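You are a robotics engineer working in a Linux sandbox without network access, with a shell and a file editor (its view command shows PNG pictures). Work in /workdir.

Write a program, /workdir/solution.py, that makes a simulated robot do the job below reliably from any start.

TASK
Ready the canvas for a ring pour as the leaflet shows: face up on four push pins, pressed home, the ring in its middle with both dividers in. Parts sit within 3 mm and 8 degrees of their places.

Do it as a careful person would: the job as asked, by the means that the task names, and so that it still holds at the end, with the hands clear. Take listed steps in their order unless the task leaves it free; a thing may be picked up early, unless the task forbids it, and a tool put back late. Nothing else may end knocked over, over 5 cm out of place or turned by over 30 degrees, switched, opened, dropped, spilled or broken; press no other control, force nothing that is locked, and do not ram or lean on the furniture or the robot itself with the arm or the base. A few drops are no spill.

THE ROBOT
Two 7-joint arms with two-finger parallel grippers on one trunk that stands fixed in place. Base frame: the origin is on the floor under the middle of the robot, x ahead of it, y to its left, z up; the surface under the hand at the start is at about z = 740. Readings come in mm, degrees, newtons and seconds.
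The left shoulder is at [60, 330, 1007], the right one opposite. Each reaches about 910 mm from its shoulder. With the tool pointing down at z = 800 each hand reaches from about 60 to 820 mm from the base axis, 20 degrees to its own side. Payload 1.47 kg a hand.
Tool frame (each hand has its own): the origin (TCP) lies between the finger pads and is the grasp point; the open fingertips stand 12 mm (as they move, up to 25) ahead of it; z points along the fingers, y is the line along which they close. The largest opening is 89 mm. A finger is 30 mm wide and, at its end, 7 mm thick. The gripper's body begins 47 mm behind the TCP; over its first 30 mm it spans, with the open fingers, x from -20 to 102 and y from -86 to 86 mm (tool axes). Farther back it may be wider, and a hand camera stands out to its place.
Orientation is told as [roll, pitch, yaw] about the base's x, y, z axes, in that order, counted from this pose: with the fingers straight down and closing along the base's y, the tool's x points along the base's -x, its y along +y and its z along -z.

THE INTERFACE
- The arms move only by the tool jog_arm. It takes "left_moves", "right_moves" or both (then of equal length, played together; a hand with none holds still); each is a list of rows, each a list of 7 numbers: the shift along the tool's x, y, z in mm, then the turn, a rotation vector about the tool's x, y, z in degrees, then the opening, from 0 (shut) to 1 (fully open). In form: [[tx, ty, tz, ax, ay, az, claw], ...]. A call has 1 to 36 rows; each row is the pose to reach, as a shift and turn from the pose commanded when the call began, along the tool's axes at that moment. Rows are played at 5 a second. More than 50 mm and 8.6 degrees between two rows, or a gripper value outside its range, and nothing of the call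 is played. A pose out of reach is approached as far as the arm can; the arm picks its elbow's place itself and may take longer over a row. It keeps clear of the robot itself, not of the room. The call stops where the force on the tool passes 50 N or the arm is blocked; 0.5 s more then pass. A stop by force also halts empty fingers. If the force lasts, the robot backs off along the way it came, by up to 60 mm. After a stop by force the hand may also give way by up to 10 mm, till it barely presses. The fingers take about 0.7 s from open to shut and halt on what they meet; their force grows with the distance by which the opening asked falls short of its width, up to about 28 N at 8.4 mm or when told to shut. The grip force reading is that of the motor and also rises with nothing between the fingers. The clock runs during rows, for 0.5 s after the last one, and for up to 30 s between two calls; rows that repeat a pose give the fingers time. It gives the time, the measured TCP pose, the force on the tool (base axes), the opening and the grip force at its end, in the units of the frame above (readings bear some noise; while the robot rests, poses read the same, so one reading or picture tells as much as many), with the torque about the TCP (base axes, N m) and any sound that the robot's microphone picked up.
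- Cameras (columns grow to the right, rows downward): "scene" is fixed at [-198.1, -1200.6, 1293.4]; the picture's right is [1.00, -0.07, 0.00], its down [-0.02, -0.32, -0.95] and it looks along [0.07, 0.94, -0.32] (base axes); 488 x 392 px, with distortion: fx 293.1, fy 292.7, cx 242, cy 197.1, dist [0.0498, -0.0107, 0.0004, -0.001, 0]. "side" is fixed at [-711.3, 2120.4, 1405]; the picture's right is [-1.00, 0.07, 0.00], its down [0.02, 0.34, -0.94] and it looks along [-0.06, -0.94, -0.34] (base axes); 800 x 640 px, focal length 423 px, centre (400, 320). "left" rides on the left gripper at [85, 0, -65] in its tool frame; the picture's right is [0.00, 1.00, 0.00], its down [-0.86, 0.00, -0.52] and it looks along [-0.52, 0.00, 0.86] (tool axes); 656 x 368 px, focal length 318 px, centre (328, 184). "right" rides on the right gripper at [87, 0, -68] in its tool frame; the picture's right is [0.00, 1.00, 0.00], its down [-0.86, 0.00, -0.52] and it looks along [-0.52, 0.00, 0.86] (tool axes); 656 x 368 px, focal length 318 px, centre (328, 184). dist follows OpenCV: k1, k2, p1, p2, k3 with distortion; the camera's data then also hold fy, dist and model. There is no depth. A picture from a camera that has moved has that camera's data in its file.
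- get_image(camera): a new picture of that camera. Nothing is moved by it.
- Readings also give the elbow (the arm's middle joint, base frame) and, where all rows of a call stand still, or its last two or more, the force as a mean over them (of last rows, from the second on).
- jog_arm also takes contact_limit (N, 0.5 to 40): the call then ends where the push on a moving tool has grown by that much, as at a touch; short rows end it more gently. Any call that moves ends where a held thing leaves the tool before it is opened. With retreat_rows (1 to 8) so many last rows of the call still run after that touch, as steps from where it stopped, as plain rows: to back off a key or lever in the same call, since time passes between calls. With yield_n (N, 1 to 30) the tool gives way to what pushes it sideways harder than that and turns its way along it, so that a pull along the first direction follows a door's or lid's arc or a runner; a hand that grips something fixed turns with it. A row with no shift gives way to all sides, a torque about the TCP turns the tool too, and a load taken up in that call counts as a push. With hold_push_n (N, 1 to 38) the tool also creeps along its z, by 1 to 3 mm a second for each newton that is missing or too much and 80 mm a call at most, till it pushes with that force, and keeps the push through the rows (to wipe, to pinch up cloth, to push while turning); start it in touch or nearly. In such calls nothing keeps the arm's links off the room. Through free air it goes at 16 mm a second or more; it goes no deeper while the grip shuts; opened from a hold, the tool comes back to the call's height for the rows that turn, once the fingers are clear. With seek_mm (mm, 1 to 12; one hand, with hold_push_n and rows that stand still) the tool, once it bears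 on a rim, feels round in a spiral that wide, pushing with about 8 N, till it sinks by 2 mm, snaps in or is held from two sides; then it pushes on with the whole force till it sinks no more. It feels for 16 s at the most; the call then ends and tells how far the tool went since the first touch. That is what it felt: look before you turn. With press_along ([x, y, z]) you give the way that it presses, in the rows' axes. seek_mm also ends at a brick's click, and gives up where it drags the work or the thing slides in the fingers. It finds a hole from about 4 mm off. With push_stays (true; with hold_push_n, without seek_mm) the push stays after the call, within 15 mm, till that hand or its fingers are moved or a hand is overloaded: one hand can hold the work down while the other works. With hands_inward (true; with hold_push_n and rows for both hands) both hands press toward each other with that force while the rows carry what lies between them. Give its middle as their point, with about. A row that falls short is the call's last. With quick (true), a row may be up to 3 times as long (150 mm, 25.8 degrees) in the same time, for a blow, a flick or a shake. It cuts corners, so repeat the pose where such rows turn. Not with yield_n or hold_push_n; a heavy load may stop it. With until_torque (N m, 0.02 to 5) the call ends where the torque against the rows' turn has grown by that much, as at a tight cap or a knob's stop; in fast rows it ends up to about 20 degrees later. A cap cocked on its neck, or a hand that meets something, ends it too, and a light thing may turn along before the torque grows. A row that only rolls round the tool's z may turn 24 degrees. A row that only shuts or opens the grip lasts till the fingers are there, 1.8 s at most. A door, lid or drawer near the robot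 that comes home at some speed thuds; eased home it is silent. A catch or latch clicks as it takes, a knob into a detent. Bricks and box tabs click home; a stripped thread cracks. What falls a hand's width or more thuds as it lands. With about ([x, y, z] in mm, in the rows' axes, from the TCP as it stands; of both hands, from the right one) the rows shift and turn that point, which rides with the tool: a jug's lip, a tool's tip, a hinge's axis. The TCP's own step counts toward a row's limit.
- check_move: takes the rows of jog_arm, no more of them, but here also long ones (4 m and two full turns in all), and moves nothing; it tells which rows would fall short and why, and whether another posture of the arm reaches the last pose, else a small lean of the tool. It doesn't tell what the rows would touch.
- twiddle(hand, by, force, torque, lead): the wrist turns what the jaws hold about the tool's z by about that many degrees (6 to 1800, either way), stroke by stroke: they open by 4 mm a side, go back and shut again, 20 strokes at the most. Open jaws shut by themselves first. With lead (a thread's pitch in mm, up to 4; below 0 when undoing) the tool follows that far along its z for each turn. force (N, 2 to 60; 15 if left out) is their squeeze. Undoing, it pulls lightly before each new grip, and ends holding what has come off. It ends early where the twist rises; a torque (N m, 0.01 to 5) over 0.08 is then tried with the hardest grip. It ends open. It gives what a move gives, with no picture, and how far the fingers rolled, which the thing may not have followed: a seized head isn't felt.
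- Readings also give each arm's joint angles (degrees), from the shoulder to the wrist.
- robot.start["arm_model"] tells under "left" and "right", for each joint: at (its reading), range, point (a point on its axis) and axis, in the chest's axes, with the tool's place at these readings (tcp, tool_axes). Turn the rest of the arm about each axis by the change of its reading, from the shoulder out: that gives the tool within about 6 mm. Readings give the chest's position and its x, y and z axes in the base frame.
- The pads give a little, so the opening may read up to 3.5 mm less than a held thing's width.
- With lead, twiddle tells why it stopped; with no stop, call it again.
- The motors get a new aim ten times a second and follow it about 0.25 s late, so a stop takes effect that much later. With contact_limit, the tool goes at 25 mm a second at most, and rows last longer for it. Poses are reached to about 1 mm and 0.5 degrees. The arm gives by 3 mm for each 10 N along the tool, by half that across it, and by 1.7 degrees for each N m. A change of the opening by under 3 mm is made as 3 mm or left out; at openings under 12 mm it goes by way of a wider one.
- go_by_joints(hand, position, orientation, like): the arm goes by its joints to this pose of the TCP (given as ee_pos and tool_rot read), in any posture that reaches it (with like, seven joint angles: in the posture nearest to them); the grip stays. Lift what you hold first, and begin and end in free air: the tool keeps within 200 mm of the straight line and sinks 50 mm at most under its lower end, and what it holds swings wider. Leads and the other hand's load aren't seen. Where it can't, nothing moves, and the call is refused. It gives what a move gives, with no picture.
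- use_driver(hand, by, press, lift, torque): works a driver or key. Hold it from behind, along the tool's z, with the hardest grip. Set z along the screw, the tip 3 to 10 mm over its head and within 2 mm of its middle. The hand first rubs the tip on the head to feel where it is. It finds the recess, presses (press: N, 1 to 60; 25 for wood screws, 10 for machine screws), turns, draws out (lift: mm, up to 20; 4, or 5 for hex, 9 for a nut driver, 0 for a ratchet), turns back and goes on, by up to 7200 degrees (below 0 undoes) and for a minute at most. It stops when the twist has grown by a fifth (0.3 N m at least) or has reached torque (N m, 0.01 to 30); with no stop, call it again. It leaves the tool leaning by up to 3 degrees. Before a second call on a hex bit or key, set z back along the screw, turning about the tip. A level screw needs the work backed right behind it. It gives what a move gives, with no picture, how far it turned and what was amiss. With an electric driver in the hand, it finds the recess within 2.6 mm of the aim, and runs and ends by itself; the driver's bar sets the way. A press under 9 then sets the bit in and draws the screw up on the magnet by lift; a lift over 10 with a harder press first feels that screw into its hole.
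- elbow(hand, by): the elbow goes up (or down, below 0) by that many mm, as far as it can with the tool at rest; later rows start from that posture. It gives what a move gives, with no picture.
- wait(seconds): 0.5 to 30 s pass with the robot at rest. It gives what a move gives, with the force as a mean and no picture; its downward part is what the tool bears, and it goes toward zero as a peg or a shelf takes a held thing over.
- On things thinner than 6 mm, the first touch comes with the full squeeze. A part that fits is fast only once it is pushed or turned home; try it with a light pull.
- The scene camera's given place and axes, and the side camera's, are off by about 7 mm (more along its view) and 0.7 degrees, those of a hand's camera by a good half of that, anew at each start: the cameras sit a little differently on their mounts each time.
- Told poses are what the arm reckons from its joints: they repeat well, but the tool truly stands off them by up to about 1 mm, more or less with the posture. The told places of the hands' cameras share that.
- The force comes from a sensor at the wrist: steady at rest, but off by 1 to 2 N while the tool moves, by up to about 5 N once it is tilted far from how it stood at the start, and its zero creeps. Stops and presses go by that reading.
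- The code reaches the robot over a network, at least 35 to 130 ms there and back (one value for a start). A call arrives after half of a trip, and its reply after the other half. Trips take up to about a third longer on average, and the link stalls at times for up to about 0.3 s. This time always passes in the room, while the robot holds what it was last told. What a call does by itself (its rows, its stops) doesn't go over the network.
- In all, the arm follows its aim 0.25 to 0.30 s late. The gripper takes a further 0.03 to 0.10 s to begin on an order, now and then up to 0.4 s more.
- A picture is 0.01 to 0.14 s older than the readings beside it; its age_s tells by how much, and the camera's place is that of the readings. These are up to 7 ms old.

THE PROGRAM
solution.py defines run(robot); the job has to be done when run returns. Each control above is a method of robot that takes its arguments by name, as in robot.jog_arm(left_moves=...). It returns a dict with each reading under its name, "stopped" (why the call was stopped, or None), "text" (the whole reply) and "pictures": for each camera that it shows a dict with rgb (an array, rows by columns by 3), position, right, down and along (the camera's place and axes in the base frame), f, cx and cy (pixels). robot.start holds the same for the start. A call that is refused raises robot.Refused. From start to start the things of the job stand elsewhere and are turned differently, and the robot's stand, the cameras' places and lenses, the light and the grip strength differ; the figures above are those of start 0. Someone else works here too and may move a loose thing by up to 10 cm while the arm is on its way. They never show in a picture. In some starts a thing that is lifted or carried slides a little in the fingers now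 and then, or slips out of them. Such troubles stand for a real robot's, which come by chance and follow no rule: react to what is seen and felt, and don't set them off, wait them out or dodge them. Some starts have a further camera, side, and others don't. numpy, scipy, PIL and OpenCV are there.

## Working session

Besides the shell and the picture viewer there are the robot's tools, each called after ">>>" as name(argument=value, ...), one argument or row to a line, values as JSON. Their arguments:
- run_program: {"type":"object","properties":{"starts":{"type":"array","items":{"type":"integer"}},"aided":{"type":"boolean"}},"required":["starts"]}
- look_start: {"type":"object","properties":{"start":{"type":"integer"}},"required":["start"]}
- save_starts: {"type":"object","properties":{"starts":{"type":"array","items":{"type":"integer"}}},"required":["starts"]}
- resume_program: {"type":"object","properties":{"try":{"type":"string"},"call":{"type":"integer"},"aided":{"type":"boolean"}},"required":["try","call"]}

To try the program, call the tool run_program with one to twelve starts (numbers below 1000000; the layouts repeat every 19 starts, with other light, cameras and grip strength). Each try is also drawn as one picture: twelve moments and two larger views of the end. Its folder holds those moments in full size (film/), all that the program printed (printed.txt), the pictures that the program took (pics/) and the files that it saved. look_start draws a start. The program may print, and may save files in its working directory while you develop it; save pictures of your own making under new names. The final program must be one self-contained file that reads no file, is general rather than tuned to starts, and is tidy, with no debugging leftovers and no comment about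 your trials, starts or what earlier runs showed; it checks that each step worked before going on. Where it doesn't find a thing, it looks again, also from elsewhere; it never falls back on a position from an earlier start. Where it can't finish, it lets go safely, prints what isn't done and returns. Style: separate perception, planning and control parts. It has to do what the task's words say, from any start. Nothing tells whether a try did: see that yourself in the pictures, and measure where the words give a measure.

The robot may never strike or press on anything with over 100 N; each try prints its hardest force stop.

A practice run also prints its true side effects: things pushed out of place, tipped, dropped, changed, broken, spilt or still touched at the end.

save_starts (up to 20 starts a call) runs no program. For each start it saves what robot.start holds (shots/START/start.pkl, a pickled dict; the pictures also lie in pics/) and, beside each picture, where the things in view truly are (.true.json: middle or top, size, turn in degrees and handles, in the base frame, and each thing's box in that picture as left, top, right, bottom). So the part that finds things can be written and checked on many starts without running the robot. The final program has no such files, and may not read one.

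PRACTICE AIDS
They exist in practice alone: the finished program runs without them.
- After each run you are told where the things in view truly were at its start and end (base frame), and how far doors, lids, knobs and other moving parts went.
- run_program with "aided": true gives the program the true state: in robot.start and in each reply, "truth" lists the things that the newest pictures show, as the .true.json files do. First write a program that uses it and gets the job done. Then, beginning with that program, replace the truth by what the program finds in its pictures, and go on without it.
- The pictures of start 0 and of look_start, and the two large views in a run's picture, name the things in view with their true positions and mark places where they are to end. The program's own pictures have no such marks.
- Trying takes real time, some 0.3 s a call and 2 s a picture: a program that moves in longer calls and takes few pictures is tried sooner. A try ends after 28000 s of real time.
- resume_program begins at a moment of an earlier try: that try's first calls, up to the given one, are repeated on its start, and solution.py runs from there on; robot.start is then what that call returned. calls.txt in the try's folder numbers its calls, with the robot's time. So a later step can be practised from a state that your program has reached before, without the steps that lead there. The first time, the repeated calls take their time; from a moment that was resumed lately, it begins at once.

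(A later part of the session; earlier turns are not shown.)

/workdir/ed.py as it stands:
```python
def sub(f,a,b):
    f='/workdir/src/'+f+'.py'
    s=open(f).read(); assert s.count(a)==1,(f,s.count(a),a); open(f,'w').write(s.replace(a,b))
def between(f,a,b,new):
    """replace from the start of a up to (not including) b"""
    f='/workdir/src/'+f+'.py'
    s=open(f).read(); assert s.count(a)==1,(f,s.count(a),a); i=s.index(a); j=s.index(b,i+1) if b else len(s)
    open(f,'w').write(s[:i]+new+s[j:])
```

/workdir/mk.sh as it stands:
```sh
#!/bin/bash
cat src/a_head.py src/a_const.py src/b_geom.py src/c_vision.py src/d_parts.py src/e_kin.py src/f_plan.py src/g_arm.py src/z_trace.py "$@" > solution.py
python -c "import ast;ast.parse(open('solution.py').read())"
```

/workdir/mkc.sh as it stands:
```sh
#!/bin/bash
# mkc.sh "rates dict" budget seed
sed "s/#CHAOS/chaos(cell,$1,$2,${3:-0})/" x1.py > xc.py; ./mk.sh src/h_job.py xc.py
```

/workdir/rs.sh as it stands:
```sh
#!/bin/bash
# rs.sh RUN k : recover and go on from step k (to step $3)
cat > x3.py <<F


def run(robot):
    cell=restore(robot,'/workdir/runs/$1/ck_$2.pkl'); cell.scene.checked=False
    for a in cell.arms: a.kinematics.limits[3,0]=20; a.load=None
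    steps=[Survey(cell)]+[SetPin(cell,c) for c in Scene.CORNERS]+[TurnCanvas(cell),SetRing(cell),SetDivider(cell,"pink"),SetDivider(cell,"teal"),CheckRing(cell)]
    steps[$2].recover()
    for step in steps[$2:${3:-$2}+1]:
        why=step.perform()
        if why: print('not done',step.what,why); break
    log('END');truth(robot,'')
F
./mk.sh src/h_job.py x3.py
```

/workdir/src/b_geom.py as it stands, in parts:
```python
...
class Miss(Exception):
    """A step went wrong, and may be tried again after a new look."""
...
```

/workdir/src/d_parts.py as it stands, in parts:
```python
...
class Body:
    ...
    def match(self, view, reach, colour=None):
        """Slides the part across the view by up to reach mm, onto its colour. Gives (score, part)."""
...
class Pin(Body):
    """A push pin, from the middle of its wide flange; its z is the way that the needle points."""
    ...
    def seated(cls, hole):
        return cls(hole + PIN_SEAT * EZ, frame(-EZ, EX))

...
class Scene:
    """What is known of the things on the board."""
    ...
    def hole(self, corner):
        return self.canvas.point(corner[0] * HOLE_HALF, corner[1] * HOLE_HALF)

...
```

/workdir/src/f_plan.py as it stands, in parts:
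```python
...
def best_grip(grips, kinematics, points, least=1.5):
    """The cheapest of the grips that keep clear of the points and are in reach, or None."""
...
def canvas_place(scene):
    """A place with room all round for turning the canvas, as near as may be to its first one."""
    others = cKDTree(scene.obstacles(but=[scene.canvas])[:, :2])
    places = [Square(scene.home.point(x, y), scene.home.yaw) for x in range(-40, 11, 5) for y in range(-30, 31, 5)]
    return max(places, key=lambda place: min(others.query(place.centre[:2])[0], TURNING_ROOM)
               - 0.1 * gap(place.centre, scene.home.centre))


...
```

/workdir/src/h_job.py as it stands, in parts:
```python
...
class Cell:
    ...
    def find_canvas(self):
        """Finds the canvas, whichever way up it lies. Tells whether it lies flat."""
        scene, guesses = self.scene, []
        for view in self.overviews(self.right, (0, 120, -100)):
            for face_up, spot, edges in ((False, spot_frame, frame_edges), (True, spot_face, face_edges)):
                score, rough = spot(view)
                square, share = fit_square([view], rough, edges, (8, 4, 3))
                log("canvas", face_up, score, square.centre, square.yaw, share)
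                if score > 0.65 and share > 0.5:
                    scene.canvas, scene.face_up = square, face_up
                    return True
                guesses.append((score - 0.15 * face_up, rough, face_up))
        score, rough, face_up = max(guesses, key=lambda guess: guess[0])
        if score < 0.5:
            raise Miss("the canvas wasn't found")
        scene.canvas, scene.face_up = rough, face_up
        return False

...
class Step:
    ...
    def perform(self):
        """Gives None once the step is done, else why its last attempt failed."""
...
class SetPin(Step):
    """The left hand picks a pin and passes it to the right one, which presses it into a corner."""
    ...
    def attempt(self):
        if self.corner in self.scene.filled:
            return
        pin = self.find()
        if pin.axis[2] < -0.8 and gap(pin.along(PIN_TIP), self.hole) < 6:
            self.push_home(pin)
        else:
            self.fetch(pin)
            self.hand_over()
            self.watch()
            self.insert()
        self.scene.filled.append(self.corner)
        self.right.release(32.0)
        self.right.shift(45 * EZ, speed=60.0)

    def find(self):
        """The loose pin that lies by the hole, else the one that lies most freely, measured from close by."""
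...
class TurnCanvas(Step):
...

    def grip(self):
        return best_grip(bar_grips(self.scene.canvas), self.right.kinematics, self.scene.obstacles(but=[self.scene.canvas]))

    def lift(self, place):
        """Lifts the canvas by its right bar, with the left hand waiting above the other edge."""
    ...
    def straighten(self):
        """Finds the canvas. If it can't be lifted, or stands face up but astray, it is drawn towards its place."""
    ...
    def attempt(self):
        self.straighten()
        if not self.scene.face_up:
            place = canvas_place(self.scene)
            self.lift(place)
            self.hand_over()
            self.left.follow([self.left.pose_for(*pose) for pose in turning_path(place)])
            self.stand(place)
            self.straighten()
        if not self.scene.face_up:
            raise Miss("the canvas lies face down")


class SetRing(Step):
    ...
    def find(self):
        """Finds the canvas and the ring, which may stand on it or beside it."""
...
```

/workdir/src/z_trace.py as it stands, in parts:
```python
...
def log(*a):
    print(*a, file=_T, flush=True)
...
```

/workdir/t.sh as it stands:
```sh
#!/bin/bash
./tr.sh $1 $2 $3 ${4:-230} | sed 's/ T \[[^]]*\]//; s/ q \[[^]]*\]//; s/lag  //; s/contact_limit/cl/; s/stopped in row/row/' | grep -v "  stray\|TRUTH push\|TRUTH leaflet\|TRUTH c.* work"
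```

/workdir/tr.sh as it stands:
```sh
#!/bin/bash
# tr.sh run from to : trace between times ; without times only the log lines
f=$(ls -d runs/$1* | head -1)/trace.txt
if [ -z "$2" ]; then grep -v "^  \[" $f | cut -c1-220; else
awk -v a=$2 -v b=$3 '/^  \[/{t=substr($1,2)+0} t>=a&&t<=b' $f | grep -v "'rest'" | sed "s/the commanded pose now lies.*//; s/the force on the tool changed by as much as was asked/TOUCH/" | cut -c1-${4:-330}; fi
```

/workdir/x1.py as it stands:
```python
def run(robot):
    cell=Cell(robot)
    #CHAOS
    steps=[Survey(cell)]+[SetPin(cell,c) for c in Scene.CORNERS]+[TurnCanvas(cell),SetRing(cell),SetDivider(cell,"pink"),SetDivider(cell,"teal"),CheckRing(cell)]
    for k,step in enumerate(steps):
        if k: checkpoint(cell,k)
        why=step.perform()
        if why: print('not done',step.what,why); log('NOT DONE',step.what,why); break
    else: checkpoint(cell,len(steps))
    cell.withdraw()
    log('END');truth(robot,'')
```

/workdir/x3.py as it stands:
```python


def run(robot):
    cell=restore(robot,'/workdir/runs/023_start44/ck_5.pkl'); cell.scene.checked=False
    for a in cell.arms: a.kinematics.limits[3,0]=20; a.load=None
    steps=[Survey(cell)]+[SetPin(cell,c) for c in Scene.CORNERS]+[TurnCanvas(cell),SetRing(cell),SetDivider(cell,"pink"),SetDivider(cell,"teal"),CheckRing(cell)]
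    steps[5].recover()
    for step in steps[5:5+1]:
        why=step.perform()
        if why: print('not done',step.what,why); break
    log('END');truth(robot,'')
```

>>> resume_program(
  try="023_start49",
  call=538,
  aided=true,
)

```text
start 49: the program ran to its end; ended at 1033 s after 131 calls; force stops 0; side effects: none; picture: runs/029_start49/film.png
truly, at the start (base frame, mm): primed canvas middle [463.0, -163.0, 755.0], turned -90.0 degrees; pouring ring middle [324.0, -420.0, 769.0], turned 25.0 degrees; pink divider middle [502.0, -353.0, 776.0], turned 0.0 degrees; teal divider middle [502.0, -423.0, 776.0], turned 0.0 degrees; push pin middle [317.0, -36.0, 755.0], turned 137.0 degrees; push pin middle [401.0, -16.0, 755.0], turned 25.0 degrees; push pin middle [470.0, -16.0, 755.0], turned -38.0 degrees; push pin middle [506.0, 68.0, 755.0], turned 110.0 degrees; canvas work board middle [441.0, -163.0, 751.0], turned -90.0 degrees; leaflet middle [747.0, -178.0, 873.0], turned -87.0 degrees
truly, at the end (base frame, mm): primed canvas middle [454.0, -169.0, 778.0], turned -92.0 degrees; pouring ring middle [452.0, -171.0, 810.0], turned -3.0 degrees; pink divider middle [452.0, -171.0, 818.0], turned -93.0 degrees; teal divider middle [452.0, -171.0, 818.0], turned -3.0 degrees; push pin middle [542.0, -85.0, 762.0], turned -121.0 degrees; push pin middle [365.0, -253.0, 762.0], turned 77.0 degrees; canvas work board middle [441.0, -163.0, 751.0], turned -90.0 degrees; leaflet middle [747.0, -178.0, 873.0], turned -87.0 degrees
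truly, parts that move: teal mailer left inner wall turns from 90 (shut) to 0 (open) degrees: 0 at the start, 0 to 0 on the way, 0 at the end; teal mailer left wall top turns from 90 (shut) to 0 (open) degrees: 0 at the start, 0 to 0 on the way, 0 at the end; teal mailer left outer wall turns from 90 (shut) to 0 (open) degrees: -0 at the start, -0 to -0 on the way, -0 at the end; teal mailer left front ear turns from 90 (shut) to 0 (open) degrees: -0 at the start, -0 to -0 on the way, -0 at the end; teal mailer left back ear turns from 90 (shut) to 0 (open) degrees: 0 at the start, 0 to 0 on the way, 0 at the end
```

```bash
cd /workdir && ./rs.sh 023_start43 8
```

```text
(no output)
```

>>> resume_program(
  try="023_start43",
  call=736,
  aided=true,
)

```text
start 43: the program ran to its end; ended at 1382 s after 136 calls; force stops 0; side effects: none; picture: runs/030_start43/film.png
truly, at the start (base frame, mm): primed canvas middle [472.0, -60.0, 755.0], turned -90.0 degrees; pouring ring middle [433.0, -279.0, 769.0], turned -152.0 degrees; pink divider middle [513.0, -250.0, 776.0], turned 0.0 degrees; teal divider middle [513.0, -320.0, 776.0], turned 0.0 degrees; push pin middle [603.0, 62.0, 755.0], turned -30.0 degrees; push pin middle [475.0, 273.0, 755.0], turned 117.0 degrees; push pin middle [468.0, 98.0, 755.0], turned 83.0 degrees; push pin middle [586.0, 163.0, 755.0], turned 173.0 degrees; canvas work board middle [450.0, -60.0, 751.0], turned -90.0 degrees; leaflet middle [758.0, -10.0, 873.0], turned -84.0 degrees
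truly, at the end (base frame, mm): primed canvas middle [468.0, -72.0, 777.0], turned -89.0 degrees; pouring ring middle [468.0, -70.0, 809.0], turned -177.0 degrees; pink divider middle [469.0, -69.0, 818.0], turned -87.0 degrees; teal divider middle [468.0, -70.0, 818.0], turned 3.0 degrees; push pin middle [554.0, 15.0, 762.0], turned 80.0 degrees; push pin middle [383.0, -159.0, 762.0], turned 11.0 degrees; canvas work board middle [450.0, -60.0, 751.0], turned -90.0 degrees; leaflet middle [758.0, -10.0, 873.0], turned -84.0 degrees
truly, parts that move: teal mailer left inner wall turns from 90 (shut) to 0 (open) degrees: 0 at the start, 0 to 0 on the way, 0 at the end; teal mailer left wall top turns from 90 (shut) to 0 (open) degrees: 0 at the start, 0 to 0 on the way, 0 at the end; teal mailer left outer wall turns from 90 (shut) to 0 (open) degrees: -0 at the start, -0 to -0 on the way, -0 at the end
```

```bash
cd /workdir && ./rs.sh 023_start44 5
```

```text
(no output)
```

>>> resume_program(
  try="023_start44",
  call=508,
  aided=true,
)

```text
start 44: the program ran to its end; ended at 1115 s after 214 calls; force stops 0; side effects: none; picture: runs/031_start44/film.png
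truly, at the start (base frame, mm): primed canvas middle [516.0, -128.0, 755.0], turned -89.0 degrees; pouring ring middle [558.0, -478.0, 769.0], turned -179.0 degrees; pink divider middle [559.0, -317.0, 776.0], turned 1.0 degrees; teal divider middle [560.0, -387.0, 776.0], turned 1.0 degrees; push pin middle [589.0, 187.0, 755.0], turned 90.0 degrees; push pin middle [502.0, 190.0, 755.0], turned 115.0 degrees; push pin middle [367.0, 22.0, 755.0], turned -139.0 degrees; push pin middle [380.0, 87.0, 755.0], turned -127.0 degrees; canvas work board middle [494.0, -128.0, 751.0], turned -89.0 degrees; leaflet middle [803.0, -101.0, 873.0], turned -96.0 degrees
truly, at the end (base frame, mm): primed canvas middle [497.0, -26.0, 761.0], turned -89.0 degrees; pouring ring middle [558.0, -478.0, 769.0], turned -179.0 degrees; pink divider middle [559.0, -317.0, 776.0], turned 1.0 degrees; teal divider middle [560.0, -387.0, 776.0], turned 1.0 degrees; push pin middle [582.0, 61.0, 782.0], turned 99.0 degrees; push pin middle [585.0, 232.0, 755.0], turned -108.0 degrees; push pin middle [581.0, -267.0, 755.0], turned -57.0 degrees; push pin middle [409.0, 58.0, 783.0], turned 101.0 degrees; canvas work board middle [494.0, -128.0, 751.0], turned -89.0 degrees; leaflet middle [803.0, -101.0, 873.0], turned -96.0 degrees
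truly, parts that move: teal mailer left inner wall turns from 90 (shut) to 0 (open) degrees: 0 at the start, 0 to 0 on the way, 0 at the end; teal mailer left wall top turns from 90 (shut) to 0 (open) degrees: 0 at the start, 0 to 0 on the way, 0 at the end; teal mailer left front ear turns from 90 (shut) to 0 (open) degrees: -0 at the start, -0 to -0 on the way, -0 at the end; teal mailer left outer wall turns from 90 (shut) to 0 (open) degrees: -0 at the start, -0 to -0 on the way, -0 at the end
not done turning the canvas face up the canvas has been moved
```

```bash
cd /workdir && for r in 028 029 030 031; do echo == $r; grep -h "MISS\|BUG" runs/$r*/trace.txt; done
```

```text
== 028
== 029
== 030
MISS the fingers missed the teal divider's edges
== 031
MISS the canvas has been moved
MISS the canvas has been moved
MISS the canvas has been moved
MISS the canvas has been moved
MISS the canvas has been moved
MISS the canvas has been moved
MISS the canvas has been moved
MISS the canvas has been moved
MISS the canvas has been moved
```

```bash
cd /workdir && grep -n "TRUTH push\|MISS\|CHAOS\|CHECKPOINT" runs/023_start44/trace.txt | sed -n 18,60p; ./t.sh 031 800 900 170 | head -50
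```

```text
394:   TRUTH push pin [601.0, -40.0, 770.0] 99.0 0 [754.0, 786.0]
395:   TRUTH push pin [556.0, 111.0, 755.0] -125.0 95 [742.0, 769.0]
396:   TRUTH push pin [605.0, -212.0, 770.0] 80.0 1 [754.0, 786.0]
397:   TRUTH push pin [428.0, -44.0, 771.0] 102.0 0 [755.0, 787.0]
470:CHECKPOINT 5 627.0
495:CHAOS Body left [497.5, -25.6, 957.1] [23.3, 0.5, -175.5]
497:MISS what the left hand held has slipped out
503:   TRUTH push pin [588.0, 67.0, 783.0] 100.0 4 [766.0, 799.0]
504:   TRUTH push pin [421.0, -110.0, 771.0] 31.0 4 [754.0, 788.0]
505:   TRUTH push pin [593.0, -105.0, 771.0] 80.0 4 [754.0, 788.0]
506:   TRUTH push pin [415.0, 62.0, 783.0] 102.0 4 [766.0, 800.0]
547:MISS what the right hand held has slipped out
553:   TRUTH push pin [593.0, -36.0, 770.0] 98.0 0 [754.0, 786.0]
554:   TRUTH push pin [420.0, -207.0, 770.0] 29.0 0 [754.0, 786.0]
555:   TRUTH push pin [592.0, -208.0, 770.0] 78.0 0 [754.0, 786.0]
556:   TRUTH push pin [421.0, -35.0, 771.0] 100.0 0 [755.0, 787.0]
589:CHAOS Body left [499.5, -25.3, 957.3] [23.1, 0.2, -175.7]
591:MISS what the left hand held has slipped out
597:   TRUTH push pin [589.0, 69.0, 783.0] 100.0 4 [766.0, 799.0]
598:   TRUTH push pin [421.0, -108.0, 771.0] 31.0 4 [754.0, 788.0]
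599:   TRUTH push pin [594.0, -103.0, 771.0] 80.0 4 [754.0, 788.0]
600:   TRUTH push pin [416.0, 64.0, 783.0] 102.0 4 [767.0, 800.0]
659:MISS the left hand didn't reach its aim
665:   TRUTH push pin [557.0, -39.0, 949.0] -124.0 94 [937.0, 960.0]
666:   TRUTH push pin [400.0, -113.0, 778.0] 27.0 94 [764.0, 792.0]
667:   TRUTH push pin [551.0, -30.0, 777.0] 11.0 94 [764.0, 789.0]
668:   TRUTH push pin [407.0, -123.0, 950.0] -129.0 94 [938.0, 962.0]
676:MISS what the left hand held has slipped out
682:   TRUTH push pin [472.0, -7.0, 901.0] -18.0 131 [882.0, 920.0]
683:   TRUTH push pin [302.0, -88.0, 746.0] 48.0 131 [727.0, 765.0]
684:   TRUTH push pin [308.0, 34.0, 866.0] -5.0 134 [846.0, 887.0]
685:   TRUTH push pin [466.0, -131.0, 780.0] -21.0 134 [762.0, 799.0]
711:MISS the canvas wasn't found
717:   TRUTH push pin [519.0, -70.0, 16.0] -13.0 179 [0.0, 32.0]
718:   TRUTH push pin [316.0, -205.0, 16.0] 51.0 180 [0.0, 32.0]
719:   TRUTH push pin [350.0, -36.0, 16.0] 1.0 179 [0.0, 32.0]
720:   TRUTH push pin [485.0, -239.0, 16.0] -24.0 180 [0.0, 32.0]
740:MISS the canvas wasn't found
746:   TRUTH push pin [519.0, -70.0, 16.0] -13.0 179 [0.0, 32.0]
747:   TRUTH push pin [316.0, -205.0, 16.0] 51.0 180 [0.0, 32.0]
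748:   TRUTH push pin [350.0, -36.0, 16.0] 1.0 179 [0.0, 32.0]
749:   TRUTH push pin [485.0, -239.0, 16.0] -24.0 180 [0.0, 32.0]
769:MISS the canvas wasn't found
  [802.0] l n6  at [499.8, -24.4, 955.5] [22.7, 0.2, -175.7] F [0.2, 0.2, -0.2] w 26.4 0.1 
  [803.4] l n4  at [499.8, -24.4, 955.5] [22.7, 0.2, -175.7] F [0.3, 0.0, -0.3] w 26.4 0.1 
  [805.2] r n6  at [381.1, -558.3, 1060.0] [0.0, 10.2, -179.9] F [0.0, 0.8, 1.2] w 43.5 0.1 
  [806.7] r n4  at [381.1, -558.3, 1060.0] [0.0, 10.2, -179.9] F [0.1, 0.5, 1.4] w 43.5 0.1 
  [809.9] l n13  at [379.6, 300.4, 1060.8] [0.0, 10.0, -180.0] F [0.1, 0.2, -0.2] w 26.4 0.1 
  [813.8] r n16  at [476.5, -127.1, 1074.5] [0.0, 30.7, -179.8] F [0.0, 0.4, 1.2] w 88.8 0.0 
canvas False 0.8355481028556824 [499.08 -23.12 764.  ] 0.3475805884894645 0.3611111111111111
canvas True 0.5254696011543274 [495.51 -26.16 786.05] 0.08189228575015467 0.4444444444444444
  [817.0] r n5  at [476.3, -247.4, 1074.4] [-0.1, 30.7, -179.8] F [0.0, 0.5, 1.5] w 88.8 0.0 
canvas False 0.7004821300506592 [499.74 -24.96 764.  ] 0.8124172040733626 0.4305555555555556
canvas True 0.5368198752403259 [496.34 -27.23 786.05] -0.05945939657310316 0.5
  [820.2] r n0 {'unwind': array([ 37., -10.,   6., 120., -26.,  50.,  56.])} at [477.0, -27.7, 1075.0] [0.0, 30.7, 179.8] F [-0.2, 0.4, 1.3] w 88.8
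  [821.1] r n1  at [477.3, -27.9, 1075.0] [0.2, 31.3, -179.6] F [0.1, 0.6, 1.5] w 88.8 0.1 
canvas False 0.8399874567985535 [497.77 -23.93 764.  ] 0.893873649271945 0.5694444444444444
  [824.8] r n8  at [500.7, -111.3, 880.5] [-0.1, 0.4, -179.0] F [-0.3, 1.0, 1.9] w 88.8 0.0 
  [825.8] r n2  at [500.9, -111.3, 825.7] [-0.1, 0.4, -179.0] F [-0.1, 0.5, 1.6] w 88.8 0.1 
  [828.7] l n0 {'unwind': array([ 20.,   8., -10., 126.,  87.,  72., -41.])} at [505.3, 28.0, 1000.7] [74.8, 0.2, -179.4] F [0.3, 0.3, -0.1] w 26.4
  [829.5] l n1  at [504.4, 28.4, 1000.5] [74.8, 0.2, -179.4] F [0.2, 0.3, -0.1] w 56.4 0.1 
frame [494.14 -26.07 764.  ] 0.7241273107138592 0.3055555555555556
MISS the canvas has been moved
   TRUTH primed canvas [497.0, -26.0, 761.0] -89.0 4 [746.0, 777.0]
   TRUTH pouring ring [558.0, -478.0, 769.0] -179.0 0 [746.0, 792.0]
   TRUTH pink divider [559.0, -317.0, 776.0] 1.0 0 [746.0, 806.0]
   TRUTH teal divider [560.0, -387.0, 776.0] 1.0 0 [746.0, 806.0]
  [835.8] l n6  at [504.4, 28.4, 1000.5] [74.8, 0.2, -179.4] F [0.4, 0.2, -0.3] w 56.4 0.0 
  [837.2] l n4  at [504.4, 28.4, 1000.5] [74.8, 0.2, -179.4] F [0.3, 0.2, -0.3] w 56.4 0.1 
  [839.0] r n6  at [501.3, -111.8, 825.6] [-0.1, 0.4, -179.0] F [-0.3, 0.7, 1.6] w 88.8 0.1 
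  [840.5] r n4  at [502.6, -112.1, 825.7] [-0.1, 0.5, -179.0] F [-0.1, 0.7, 1.4] w 88.8 0.1 
  [841.9] r n4  at [501.7, -111.9, 871.2] [-0.1, 0.7, -179.0] F [-0.3, 0.7, 1.5] w 88.8 0.0 
  [845.7] l n16  at [379.3, 301.6, 1060.8] [-0.1, 9.8, 179.9] F [0.2, -0.3, 0.1] w 56.4 0.0 
  [847.2] r n4  at [500.6, -112.5, 950.5] [-0.1, 0.6, -179.0] F [-0.4, 0.8, 1.4] w 88.8 0.0 
  [849.2] r n7  at [477.6, -127.6, 1075.0] [-0.1, 31.3, -179.8] F [0.0, 0.6, 1.2] w 88.8 0.1 
canvas False 0.8275203108787537 [498.56 -25.03 764.  ] 1.0661509993013731 0.5138888888888888
  [852.6] r n7  at [502.1, -112.2, 880.3] [-0.2, 0.4, -179.0] F [0.0, 0.9, 1.5] w 88.8 0.1 
  [853.6] r n2  at [502.2, -112.0, 825.8] [-0.2, 0.4, -179.0] F [-0.3, 1.0, 1.5] w 88.8 0.0 
  [857.6] l n16  at [504.8, 27.7, 1000.3] [75.0, -0.3, -179.4] F [0.6, 0.0, -0.1] w 56.4 0.1 
frame [493.02 -26.13 764.  ] 0.7129509630469052 0.2916666666666667
MISS the canvas has been moved
   TRUTH primed canvas [497.0, -26.0, 761.0] -89.0 4 [746.0, 777.0]
   TRUTH pouring ring [558.0, -478.0, 769.0] -179.0 0 [746.0, 792.0]
   TRUTH pink divider [559.0, -317.0, 776.0] 1.0 0 [746.0, 806.0]
   TRUTH teal divider [560.0, -387.0, 776.0] 1.0 0 [746.0, 806.0]
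  [863.8] l n6  at [504.6, 27.7, 1000.1] [75.0, -0.3, -179.4] F [0.4, 0.3, -0.1] w 56.4 0.1 
  [865.2] l n4  at [504.6, 27.7, 1000.1] [75.0, -0.3, -179.4] F [0.6, 0.3, -0.2] w 56.4 0.1 
  [867.0] r n6  at [503.8, -113.1, 825.6] [-0.2, 0.5, -179.0] F [0.2, 0.9, 1.5] w 88.8 0.0 
  [868.5] r n4  at [503.7, -112.8, 825.7] [-0.2, 0.5, -179.0] F [0.0, 0.8, 1.6] w 88.8 0.0 
  [869.9] r n4  at [503.2, -112.7, 871.1] [-0.3, 0.7, -179.0] F [-0.2, 0.6, 1.4] w 88.8 0.1 
  [873.8] l n16  at [379.2, 301.0, 1060.5] [-0.2, 9.8, 179.9] F [0.2, -0.1, 0.0] w 56.4 0.1 
  [875.2] r n4  at [502.2, -112.9, 950.1] [-0.2, 0.7, -179.0] F [-0.5, 0.9, 1.3] w 88.8 0.0 
  [877.2] r n7  at [477.1, -127.8, 1074.9] [-0.1, 31.5, -180.0] F [-0.3, 0.3, 1.4] w 88.8 0.1 
```

View /workdir/runs/031_start44/film.png

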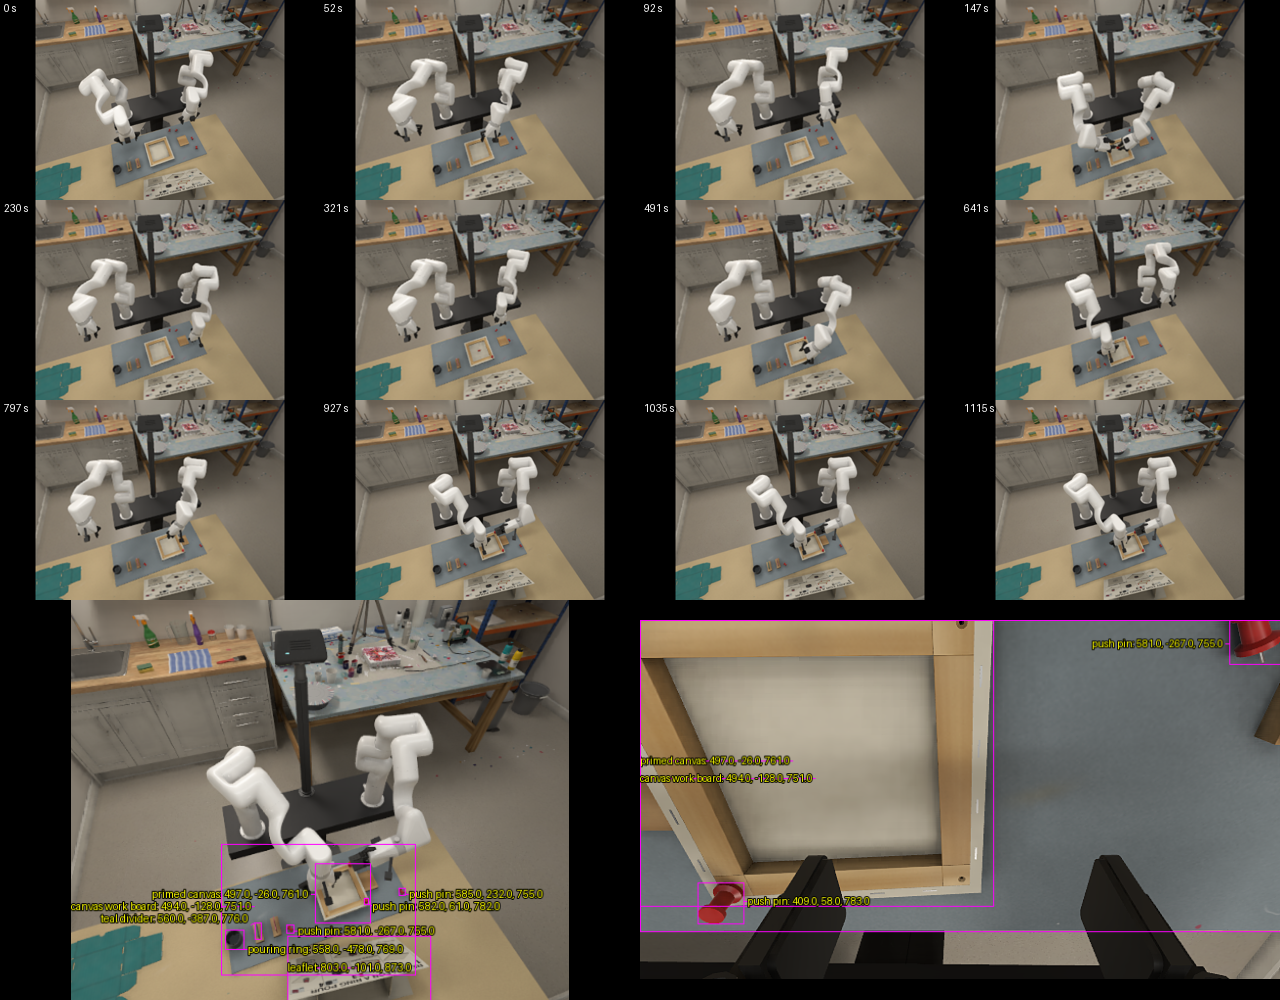

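```bash
cd /workdir && cat runs/02[23]_*/trace.txt runs/01[6-9]_*/trace.txt runs/02[01]_*/trace.txt | grep "^canvas " | awk '{s=$3; sh=$NF; if (s>0.65) print $2, sprintf("%.2f",sh)}' | sort | uniq -c
```

```text
      1 False 0.35
      1 False 0.43
      1 False 0.49
      1 False 0.50
      1 False 0.54
      1 False 0.56
      1 False 0.88
     48 False 0.89
      1 True 0.35
      1 True 0.57
      1 True 0.75
      1 True 0.82
      1 True 0.83
      1 True 0.85
      1 True 0.89
      2 True 0.92
      3 True 0.93
      2 True 0.94
      8 True 0.97
      5 True 0.99
    123 True 1.00
```

```bash
cd /workdir && python - <<'E'
from ed import *
sub('h_job',"if score > 0.65 and share > 0.5:","if score > 0.65 and share > 0.7:")
E
./rs.sh 023_start44 5
```

```text
(no output)
```

>>> resume_program(
  try="023_start44",
  call=508,
  aided=true,
)

```text
start 44: the program ran to its end; ended at 1947 s after 674 calls; force stops 0; side effects: none; picture: runs/032_start44/film.png
truly, at the start (base frame, mm): primed canvas middle [516.0, -128.0, 755.0], turned -89.0 degrees; pouring ring middle [558.0, -478.0, 769.0], turned -179.0 degrees; pink divider middle [559.0, -317.0, 776.0], turned 1.0 degrees; teal divider middle [560.0, -387.0, 776.0], turned 1.0 degrees; push pin middle [589.0, 187.0, 755.0], turned 90.0 degrees; push pin middle [502.0, 190.0, 755.0], turned 115.0 degrees; push pin middle [367.0, 22.0, 755.0], turned -139.0 degrees; push pin middle [380.0, 87.0, 755.0], turned -127.0 degrees; canvas work board middle [494.0, -128.0, 751.0], turned -89.0 degrees; leaflet middle [803.0, -101.0, 873.0], turned -96.0 degrees
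truly, at the end (base frame, mm): primed canvas middle [508.0, -128.0, 767.0], turned -91.0 degrees; pouring ring middle [558.0, -478.0, 769.0], turned -179.0 degrees; pink divider middle [559.0, -317.0, 776.0], turned 1.0 degrees; teal divider middle [560.0, -387.0, 776.0], turned 1.0 degrees; push pin middle [423.0, -40.0, 763.0], turned 81.0 degrees; push pin middle [585.0, 232.0, 755.0], turned -108.0 degrees; push pin middle [581.0, -267.0, 755.0], turned -57.0 degrees; push pin middle [595.0, -42.0, 763.0], turned 79.0 degrees; canvas work board middle [494.0, -128.0, 751.0], turned -89.0 degrees; leaflet middle [803.0, -101.0, 873.0], turned -96.0 degrees
truly, parts that move: teal mailer left inner wall turns from 90 (shut) to 0 (open) degrees: 0 at the start, 0 to 0 on the way, 0 at the end; teal mailer left wall top turns from 90 (shut) to 0 (open) degrees: 0 at the start, 0 to 0 on the way, 0 at the end; teal mailer left front ear turns from 90 (shut) to 0 (open) degrees: -0 at the start, -0 to -0 on the way, -0 at the end; teal mailer left outer wall turns from 90 (shut) to 0 (open) degrees: -0 at the start, -0 to -0 on the way, -0 at the end
not done turning the canvas face up the canvas doesn't lie flat in its place
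```

```bash
cd /workdir && ./t.sh 032 820 900 170 | head -44
```

```text
  [821.7] r n0 {'unwind': array([ 37., -10.,   6., 120., -26.,  50.,  56.])} at [477.0, -28.0, 1075.1] [-0.2, 30.8, 179.9] F [0.1, 0.2, 1.2] w 88.8
  [822.5] r n1  at [476.8, -28.1, 1074.9] [0.0, 31.2, 179.9] F [0.1, 0.2, 1.6] w 88.8 0.1 
canvas False 0.8390598297119141 [498.41 -24.4  764.  ] 0.5877039019300503 0.6527777777777778
canvas True 0.5740305185317993 [495.09 -20.47 786.05] 0.36848825431063664 0.4722222222222222
  [828.7] r n20  at [497.2, -73.3, 950.5] [0.0, 0.0, 90.0] F [-0.1, 0.7, 1.2] w 29.7 0.1 
  [830.5] r n5  at [497.7, -73.8, 824.0] [-0.3, 0.3, 90.1] F [-0.4, 0.7, 1.4] w 29.7 0.0 
  [834.6] r n19 {'cl': 2.0} at [497.3, -73.8, 779.3] [-0.2, 0.3, 90.1] F [-0.3, 0.7, 2.0] w 29.7 0.0 lag
  [835.4] r n1  at [497.3, -73.8, 782.5] [-0.3, 0.3, 90.1] F [-0.1, 0.8, 1.5] w 29.7 0.0 
  [841.5] r n23 {'cl': 15.0} at [507.6, -186.3, 782.5] [-0.3, 0.3, 90.1] F [-0.1, 0.5, 1.2] w 29.7 0.2 l
  [842.9] r n4  at [507.6, -186.2, 828.4] [-0.3, 0.3, 90.1] F [-0.1, 0.7, 1.4] w 29.7 0.2 
  [844.9] r n7  at [507.8, -186.0, 951.1] [-0.3, 0.3, 90.1] F [-0.3, 0.7, 1.7] w 29.7 0.1 
  [849.4] r n19  at [477.7, -128.5, 1075.5] [0.0, 31.0, 179.9] F [-0.2, 0.4, 1.2] w 88.5 0.1 
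canvas False 0.8707379102706909 [ 505.79 -130.32  764.  ] -0.42296976060307523 0.9027777777777778
  [853.0] r n8  at [505.1, -217.9, 880.6] [-0.3, -0.2, 179.6] F [0.2, 1.1, 1.5] w 88.5 0.0 
  [854.0] r n2  at [504.7, -217.4, 825.4] [-0.2, -0.3, 179.6] F [-0.5, 0.8, 1.3] w 88.5 0.1 
  [856.9] l n0 {'unwind': array([ 20.,   8., -10., 126.,  87.,  72., -41.])} at [505.2, 28.1, 1000.4] [74.8, -0.1, -179.4] F [0.6, 0.1, -0.2] w 26.
  [858.3] l n1  at [503.6, 27.6, 1000.3] [74.8, -0.1, -179.4] F [0.4, 0.2, -0.2] w 56.4 0.0 
frame [ 505.42 -130.47  764.  ] -0.3355263915628384 0.4583333333333333
  [860.5] r n2  at [505.0, -217.1, 805.9] [-0.2, -0.2, 179.6] F [-0.5, 0.4, 1.4] w 48.3 0.0 
  [861.3] r n1  at [505.8, -217.1, 797.1] [0.4, 0.1, 179.6] F [-0.3, 0.7, 1.5] w 48.3 0.1 
  [863.5] r n8 {'cl': 4.0} at [505.4, -217.0, 776.4] [0.4, 0.2, 179.6] F [-0.5, 0.5, 1.3] w 48.3 0.1 
  [865.4] r n4  at [505.5, -217.1, 776.5] [0.3, 0.2, 179.7] F [-0.2, 0.9, 1.2] w 29.1 27.7 
  [866.8] r n4  at [504.9, -216.9, 806.2] [0.5, 0.2, 179.6] F [0.1, 1.0, 0.0] w 29.1 28.1 
  [868.9] r n7  at [507.6, -212.2, 809.5] [-14.8, 0.3, -179.3] F [0.0, 0.8, -0.2] w 29.1 28.4 
  [870.7] l n6  at [504.3, 28.0, 852.9] [74.8, -0.1, -179.4] F [0.6, 0.4, 0.1] w 56.4 0.0 
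  [873.5] l n11 {'cl': 5.0} at [504.4, -20.9, 839.9] [74.9, 0.3, -179.4] F [0.4, 0.4, 0.1] w 56.4 0.0 l
  [875.4] l n4  at [504.4, -20.8, 839.9] [74.9, 0.2, -179.4] F [0.5, 0.3, 0.1] w 18.0 27.9 
  [877.0] r n4  at [507.5, -212.0, 809.1] [-15.1, 0.1, -179.3] F [-0.2, 0.9, 1.4] w 43.5 0.1 
  [878.8] r n6  at [507.9, -227.9, 867.0] [-15.1, 0.2, -179.3] F [-0.1, 1.1, 1.0] w 44.1 0.1 
  [880.4] r n5  at [507.6, -228.6, 950.2] [-15.1, 0.2, -179.4] F [-0.1, 0.9, 1.3] w 43.5 0.0 
  [883.7] r n13  at [379.7, -557.9, 1059.5] [-0.1, 9.8, -180.0] F [-0.3, 0.7, 1.2] w 43.5 0.1 
  [891.5] l n36  at [469.1, -113.6, 971.7] [-15.0, 0.2, -112.7] F [0.6, 0.3, -1.0] w 18.0 27.6 
  [899.4] l n36  at [505.6, -28.0, 832.7] [-77.6, -0.2, 0.4] F [0.5, 0.3, -1.4] w 18.0 27.6 
```

```bash
cd /workdir && python - <<'E'
from ed import *
J='h_job'
sub(J,'''    def grip(self):
        return best_grip(bar_grips''','''    def check_pins(self):
        """Sets anew any pin that isn't seen in its corner."""
        scene, view = self.scene, self.right.view()
        log("seated", [round(Pin.seated(scene.hole(corner)).match(view, 5)[0], 2) for corner in Scene.CORNERS])
        scene.filled = [corner for corner in Scene.CORNERS if Pin.seated(scene.hole(corner)).match(view, 5)[0] > 0.3]
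        for corner in Scene.CORNERS:
            if corner not in scene.filled:
                reason = SetPin(self.cell, corner).perform()
                if reason:
                    raise Miss(reason)
                self.straighten()

    def grip(self):
        return best_grip(bar_grips''')
sub(J,'''        if not self.scene.face_up:
            place = canvas_place(self.scene)
            self.lift(place)''','''        if not self.scene.face_up:
            self.check_pins()
            place = canvas_place(self.scene)
            self.lift(place)''')
sub(J,'''        if self.corner in self.scene.filled:
            return
        pin = self.find()''','''        if self.corner in self.scene.filled:
            return
        pin = self.find()''')
E
./rs.sh 023_start44 5
```

```text
(no output)
```

>>> resume_program(
  try="023_start44",
  call=508,
  aided=true,
)

```text
start 44: the program ran to its end; ended at 1213 s after 246 calls; force stops 0; side effects: none; picture: runs/033_start44/film.png
truly, at the start (base frame, mm): primed canvas middle [516.0, -128.0, 755.0], turned -89.0 degrees; pouring ring middle [558.0, -478.0, 769.0], turned -179.0 degrees; pink divider middle [559.0, -317.0, 776.0], turned 1.0 degrees; teal divider middle [560.0, -387.0, 776.0], turned 1.0 degrees; push pin middle [589.0, 187.0, 755.0], turned 90.0 degrees; push pin middle [502.0, 190.0, 755.0], turned 115.0 degrees; push pin middle [367.0, 22.0, 755.0], turned -139.0 degrees; push pin middle [380.0, 87.0, 755.0], turned -127.0 degrees; canvas work board middle [494.0, -128.0, 751.0], turned -89.0 degrees; leaflet middle [803.0, -101.0, 873.0], turned -96.0 degrees
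truly, at the end (base frame, mm): primed canvas middle [506.0, -140.0, 778.0], turned -90.0 degrees; pouring ring middle [558.0, -478.0, 769.0], turned -179.0 degrees; pink divider middle [559.0, -317.0, 776.0], turned 1.0 degrees; teal divider middle [560.0, -387.0, 776.0], turned 1.0 degrees; push pin middle [420.0, -54.0, 763.0], turned 82.0 degrees; push pin middle [420.0, -226.0, 762.0], turned 98.0 degrees; push pin middle [593.0, -226.0, 763.0], turned -34.0 degrees; push pin middle [593.0, -54.0, 762.0], turned 80.0 degrees; canvas work board middle [494.0, -128.0, 751.0], turned -89.0 degrees; leaflet middle [803.0, -101.0, 873.0], turned -96.0 degrees
truly, parts that move: teal mailer left inner wall turns from 90 (shut) to 0 (open) degrees: 0 at the start, 0 to 0 on the way, 0 at the end; teal mailer left wall top turns from 90 (shut) to 0 (open) degrees: 0 at the start, 0 to 0 on the way, 0 at the end; teal mailer left front ear turns from 90 (shut) to 0 (open) degrees: -0 at the start, -0 to -0 on the way, -0 at the end; teal mailer left outer wall turns from 90 (shut) to 0 (open) degrees: -0 at the start, -0 to -0 on the way, -0 at the end
```

```bash
cd /workdir && grep "^seated\|MISS\|BUG\|^pressed\|^spots" runs/033*/trace.txt; ./mkc.sh "dict(Pin=1\/200,Body=1\/90,Ring=1\/25,pink=1\/35,teal=1\/35)" 2 1
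```

```text
seated [0.89, 0.89, 0.0, 0.0]
spots [array([ 583.98, -264.96,  755.45]), array([582.16, 229.96, 755.45])]
pressed 12.1 9.128486317593229 True
spots [array([ 584.02, -266.05,  755.45])]
pressed 6.699999999999999 9.84689732546417 True
```

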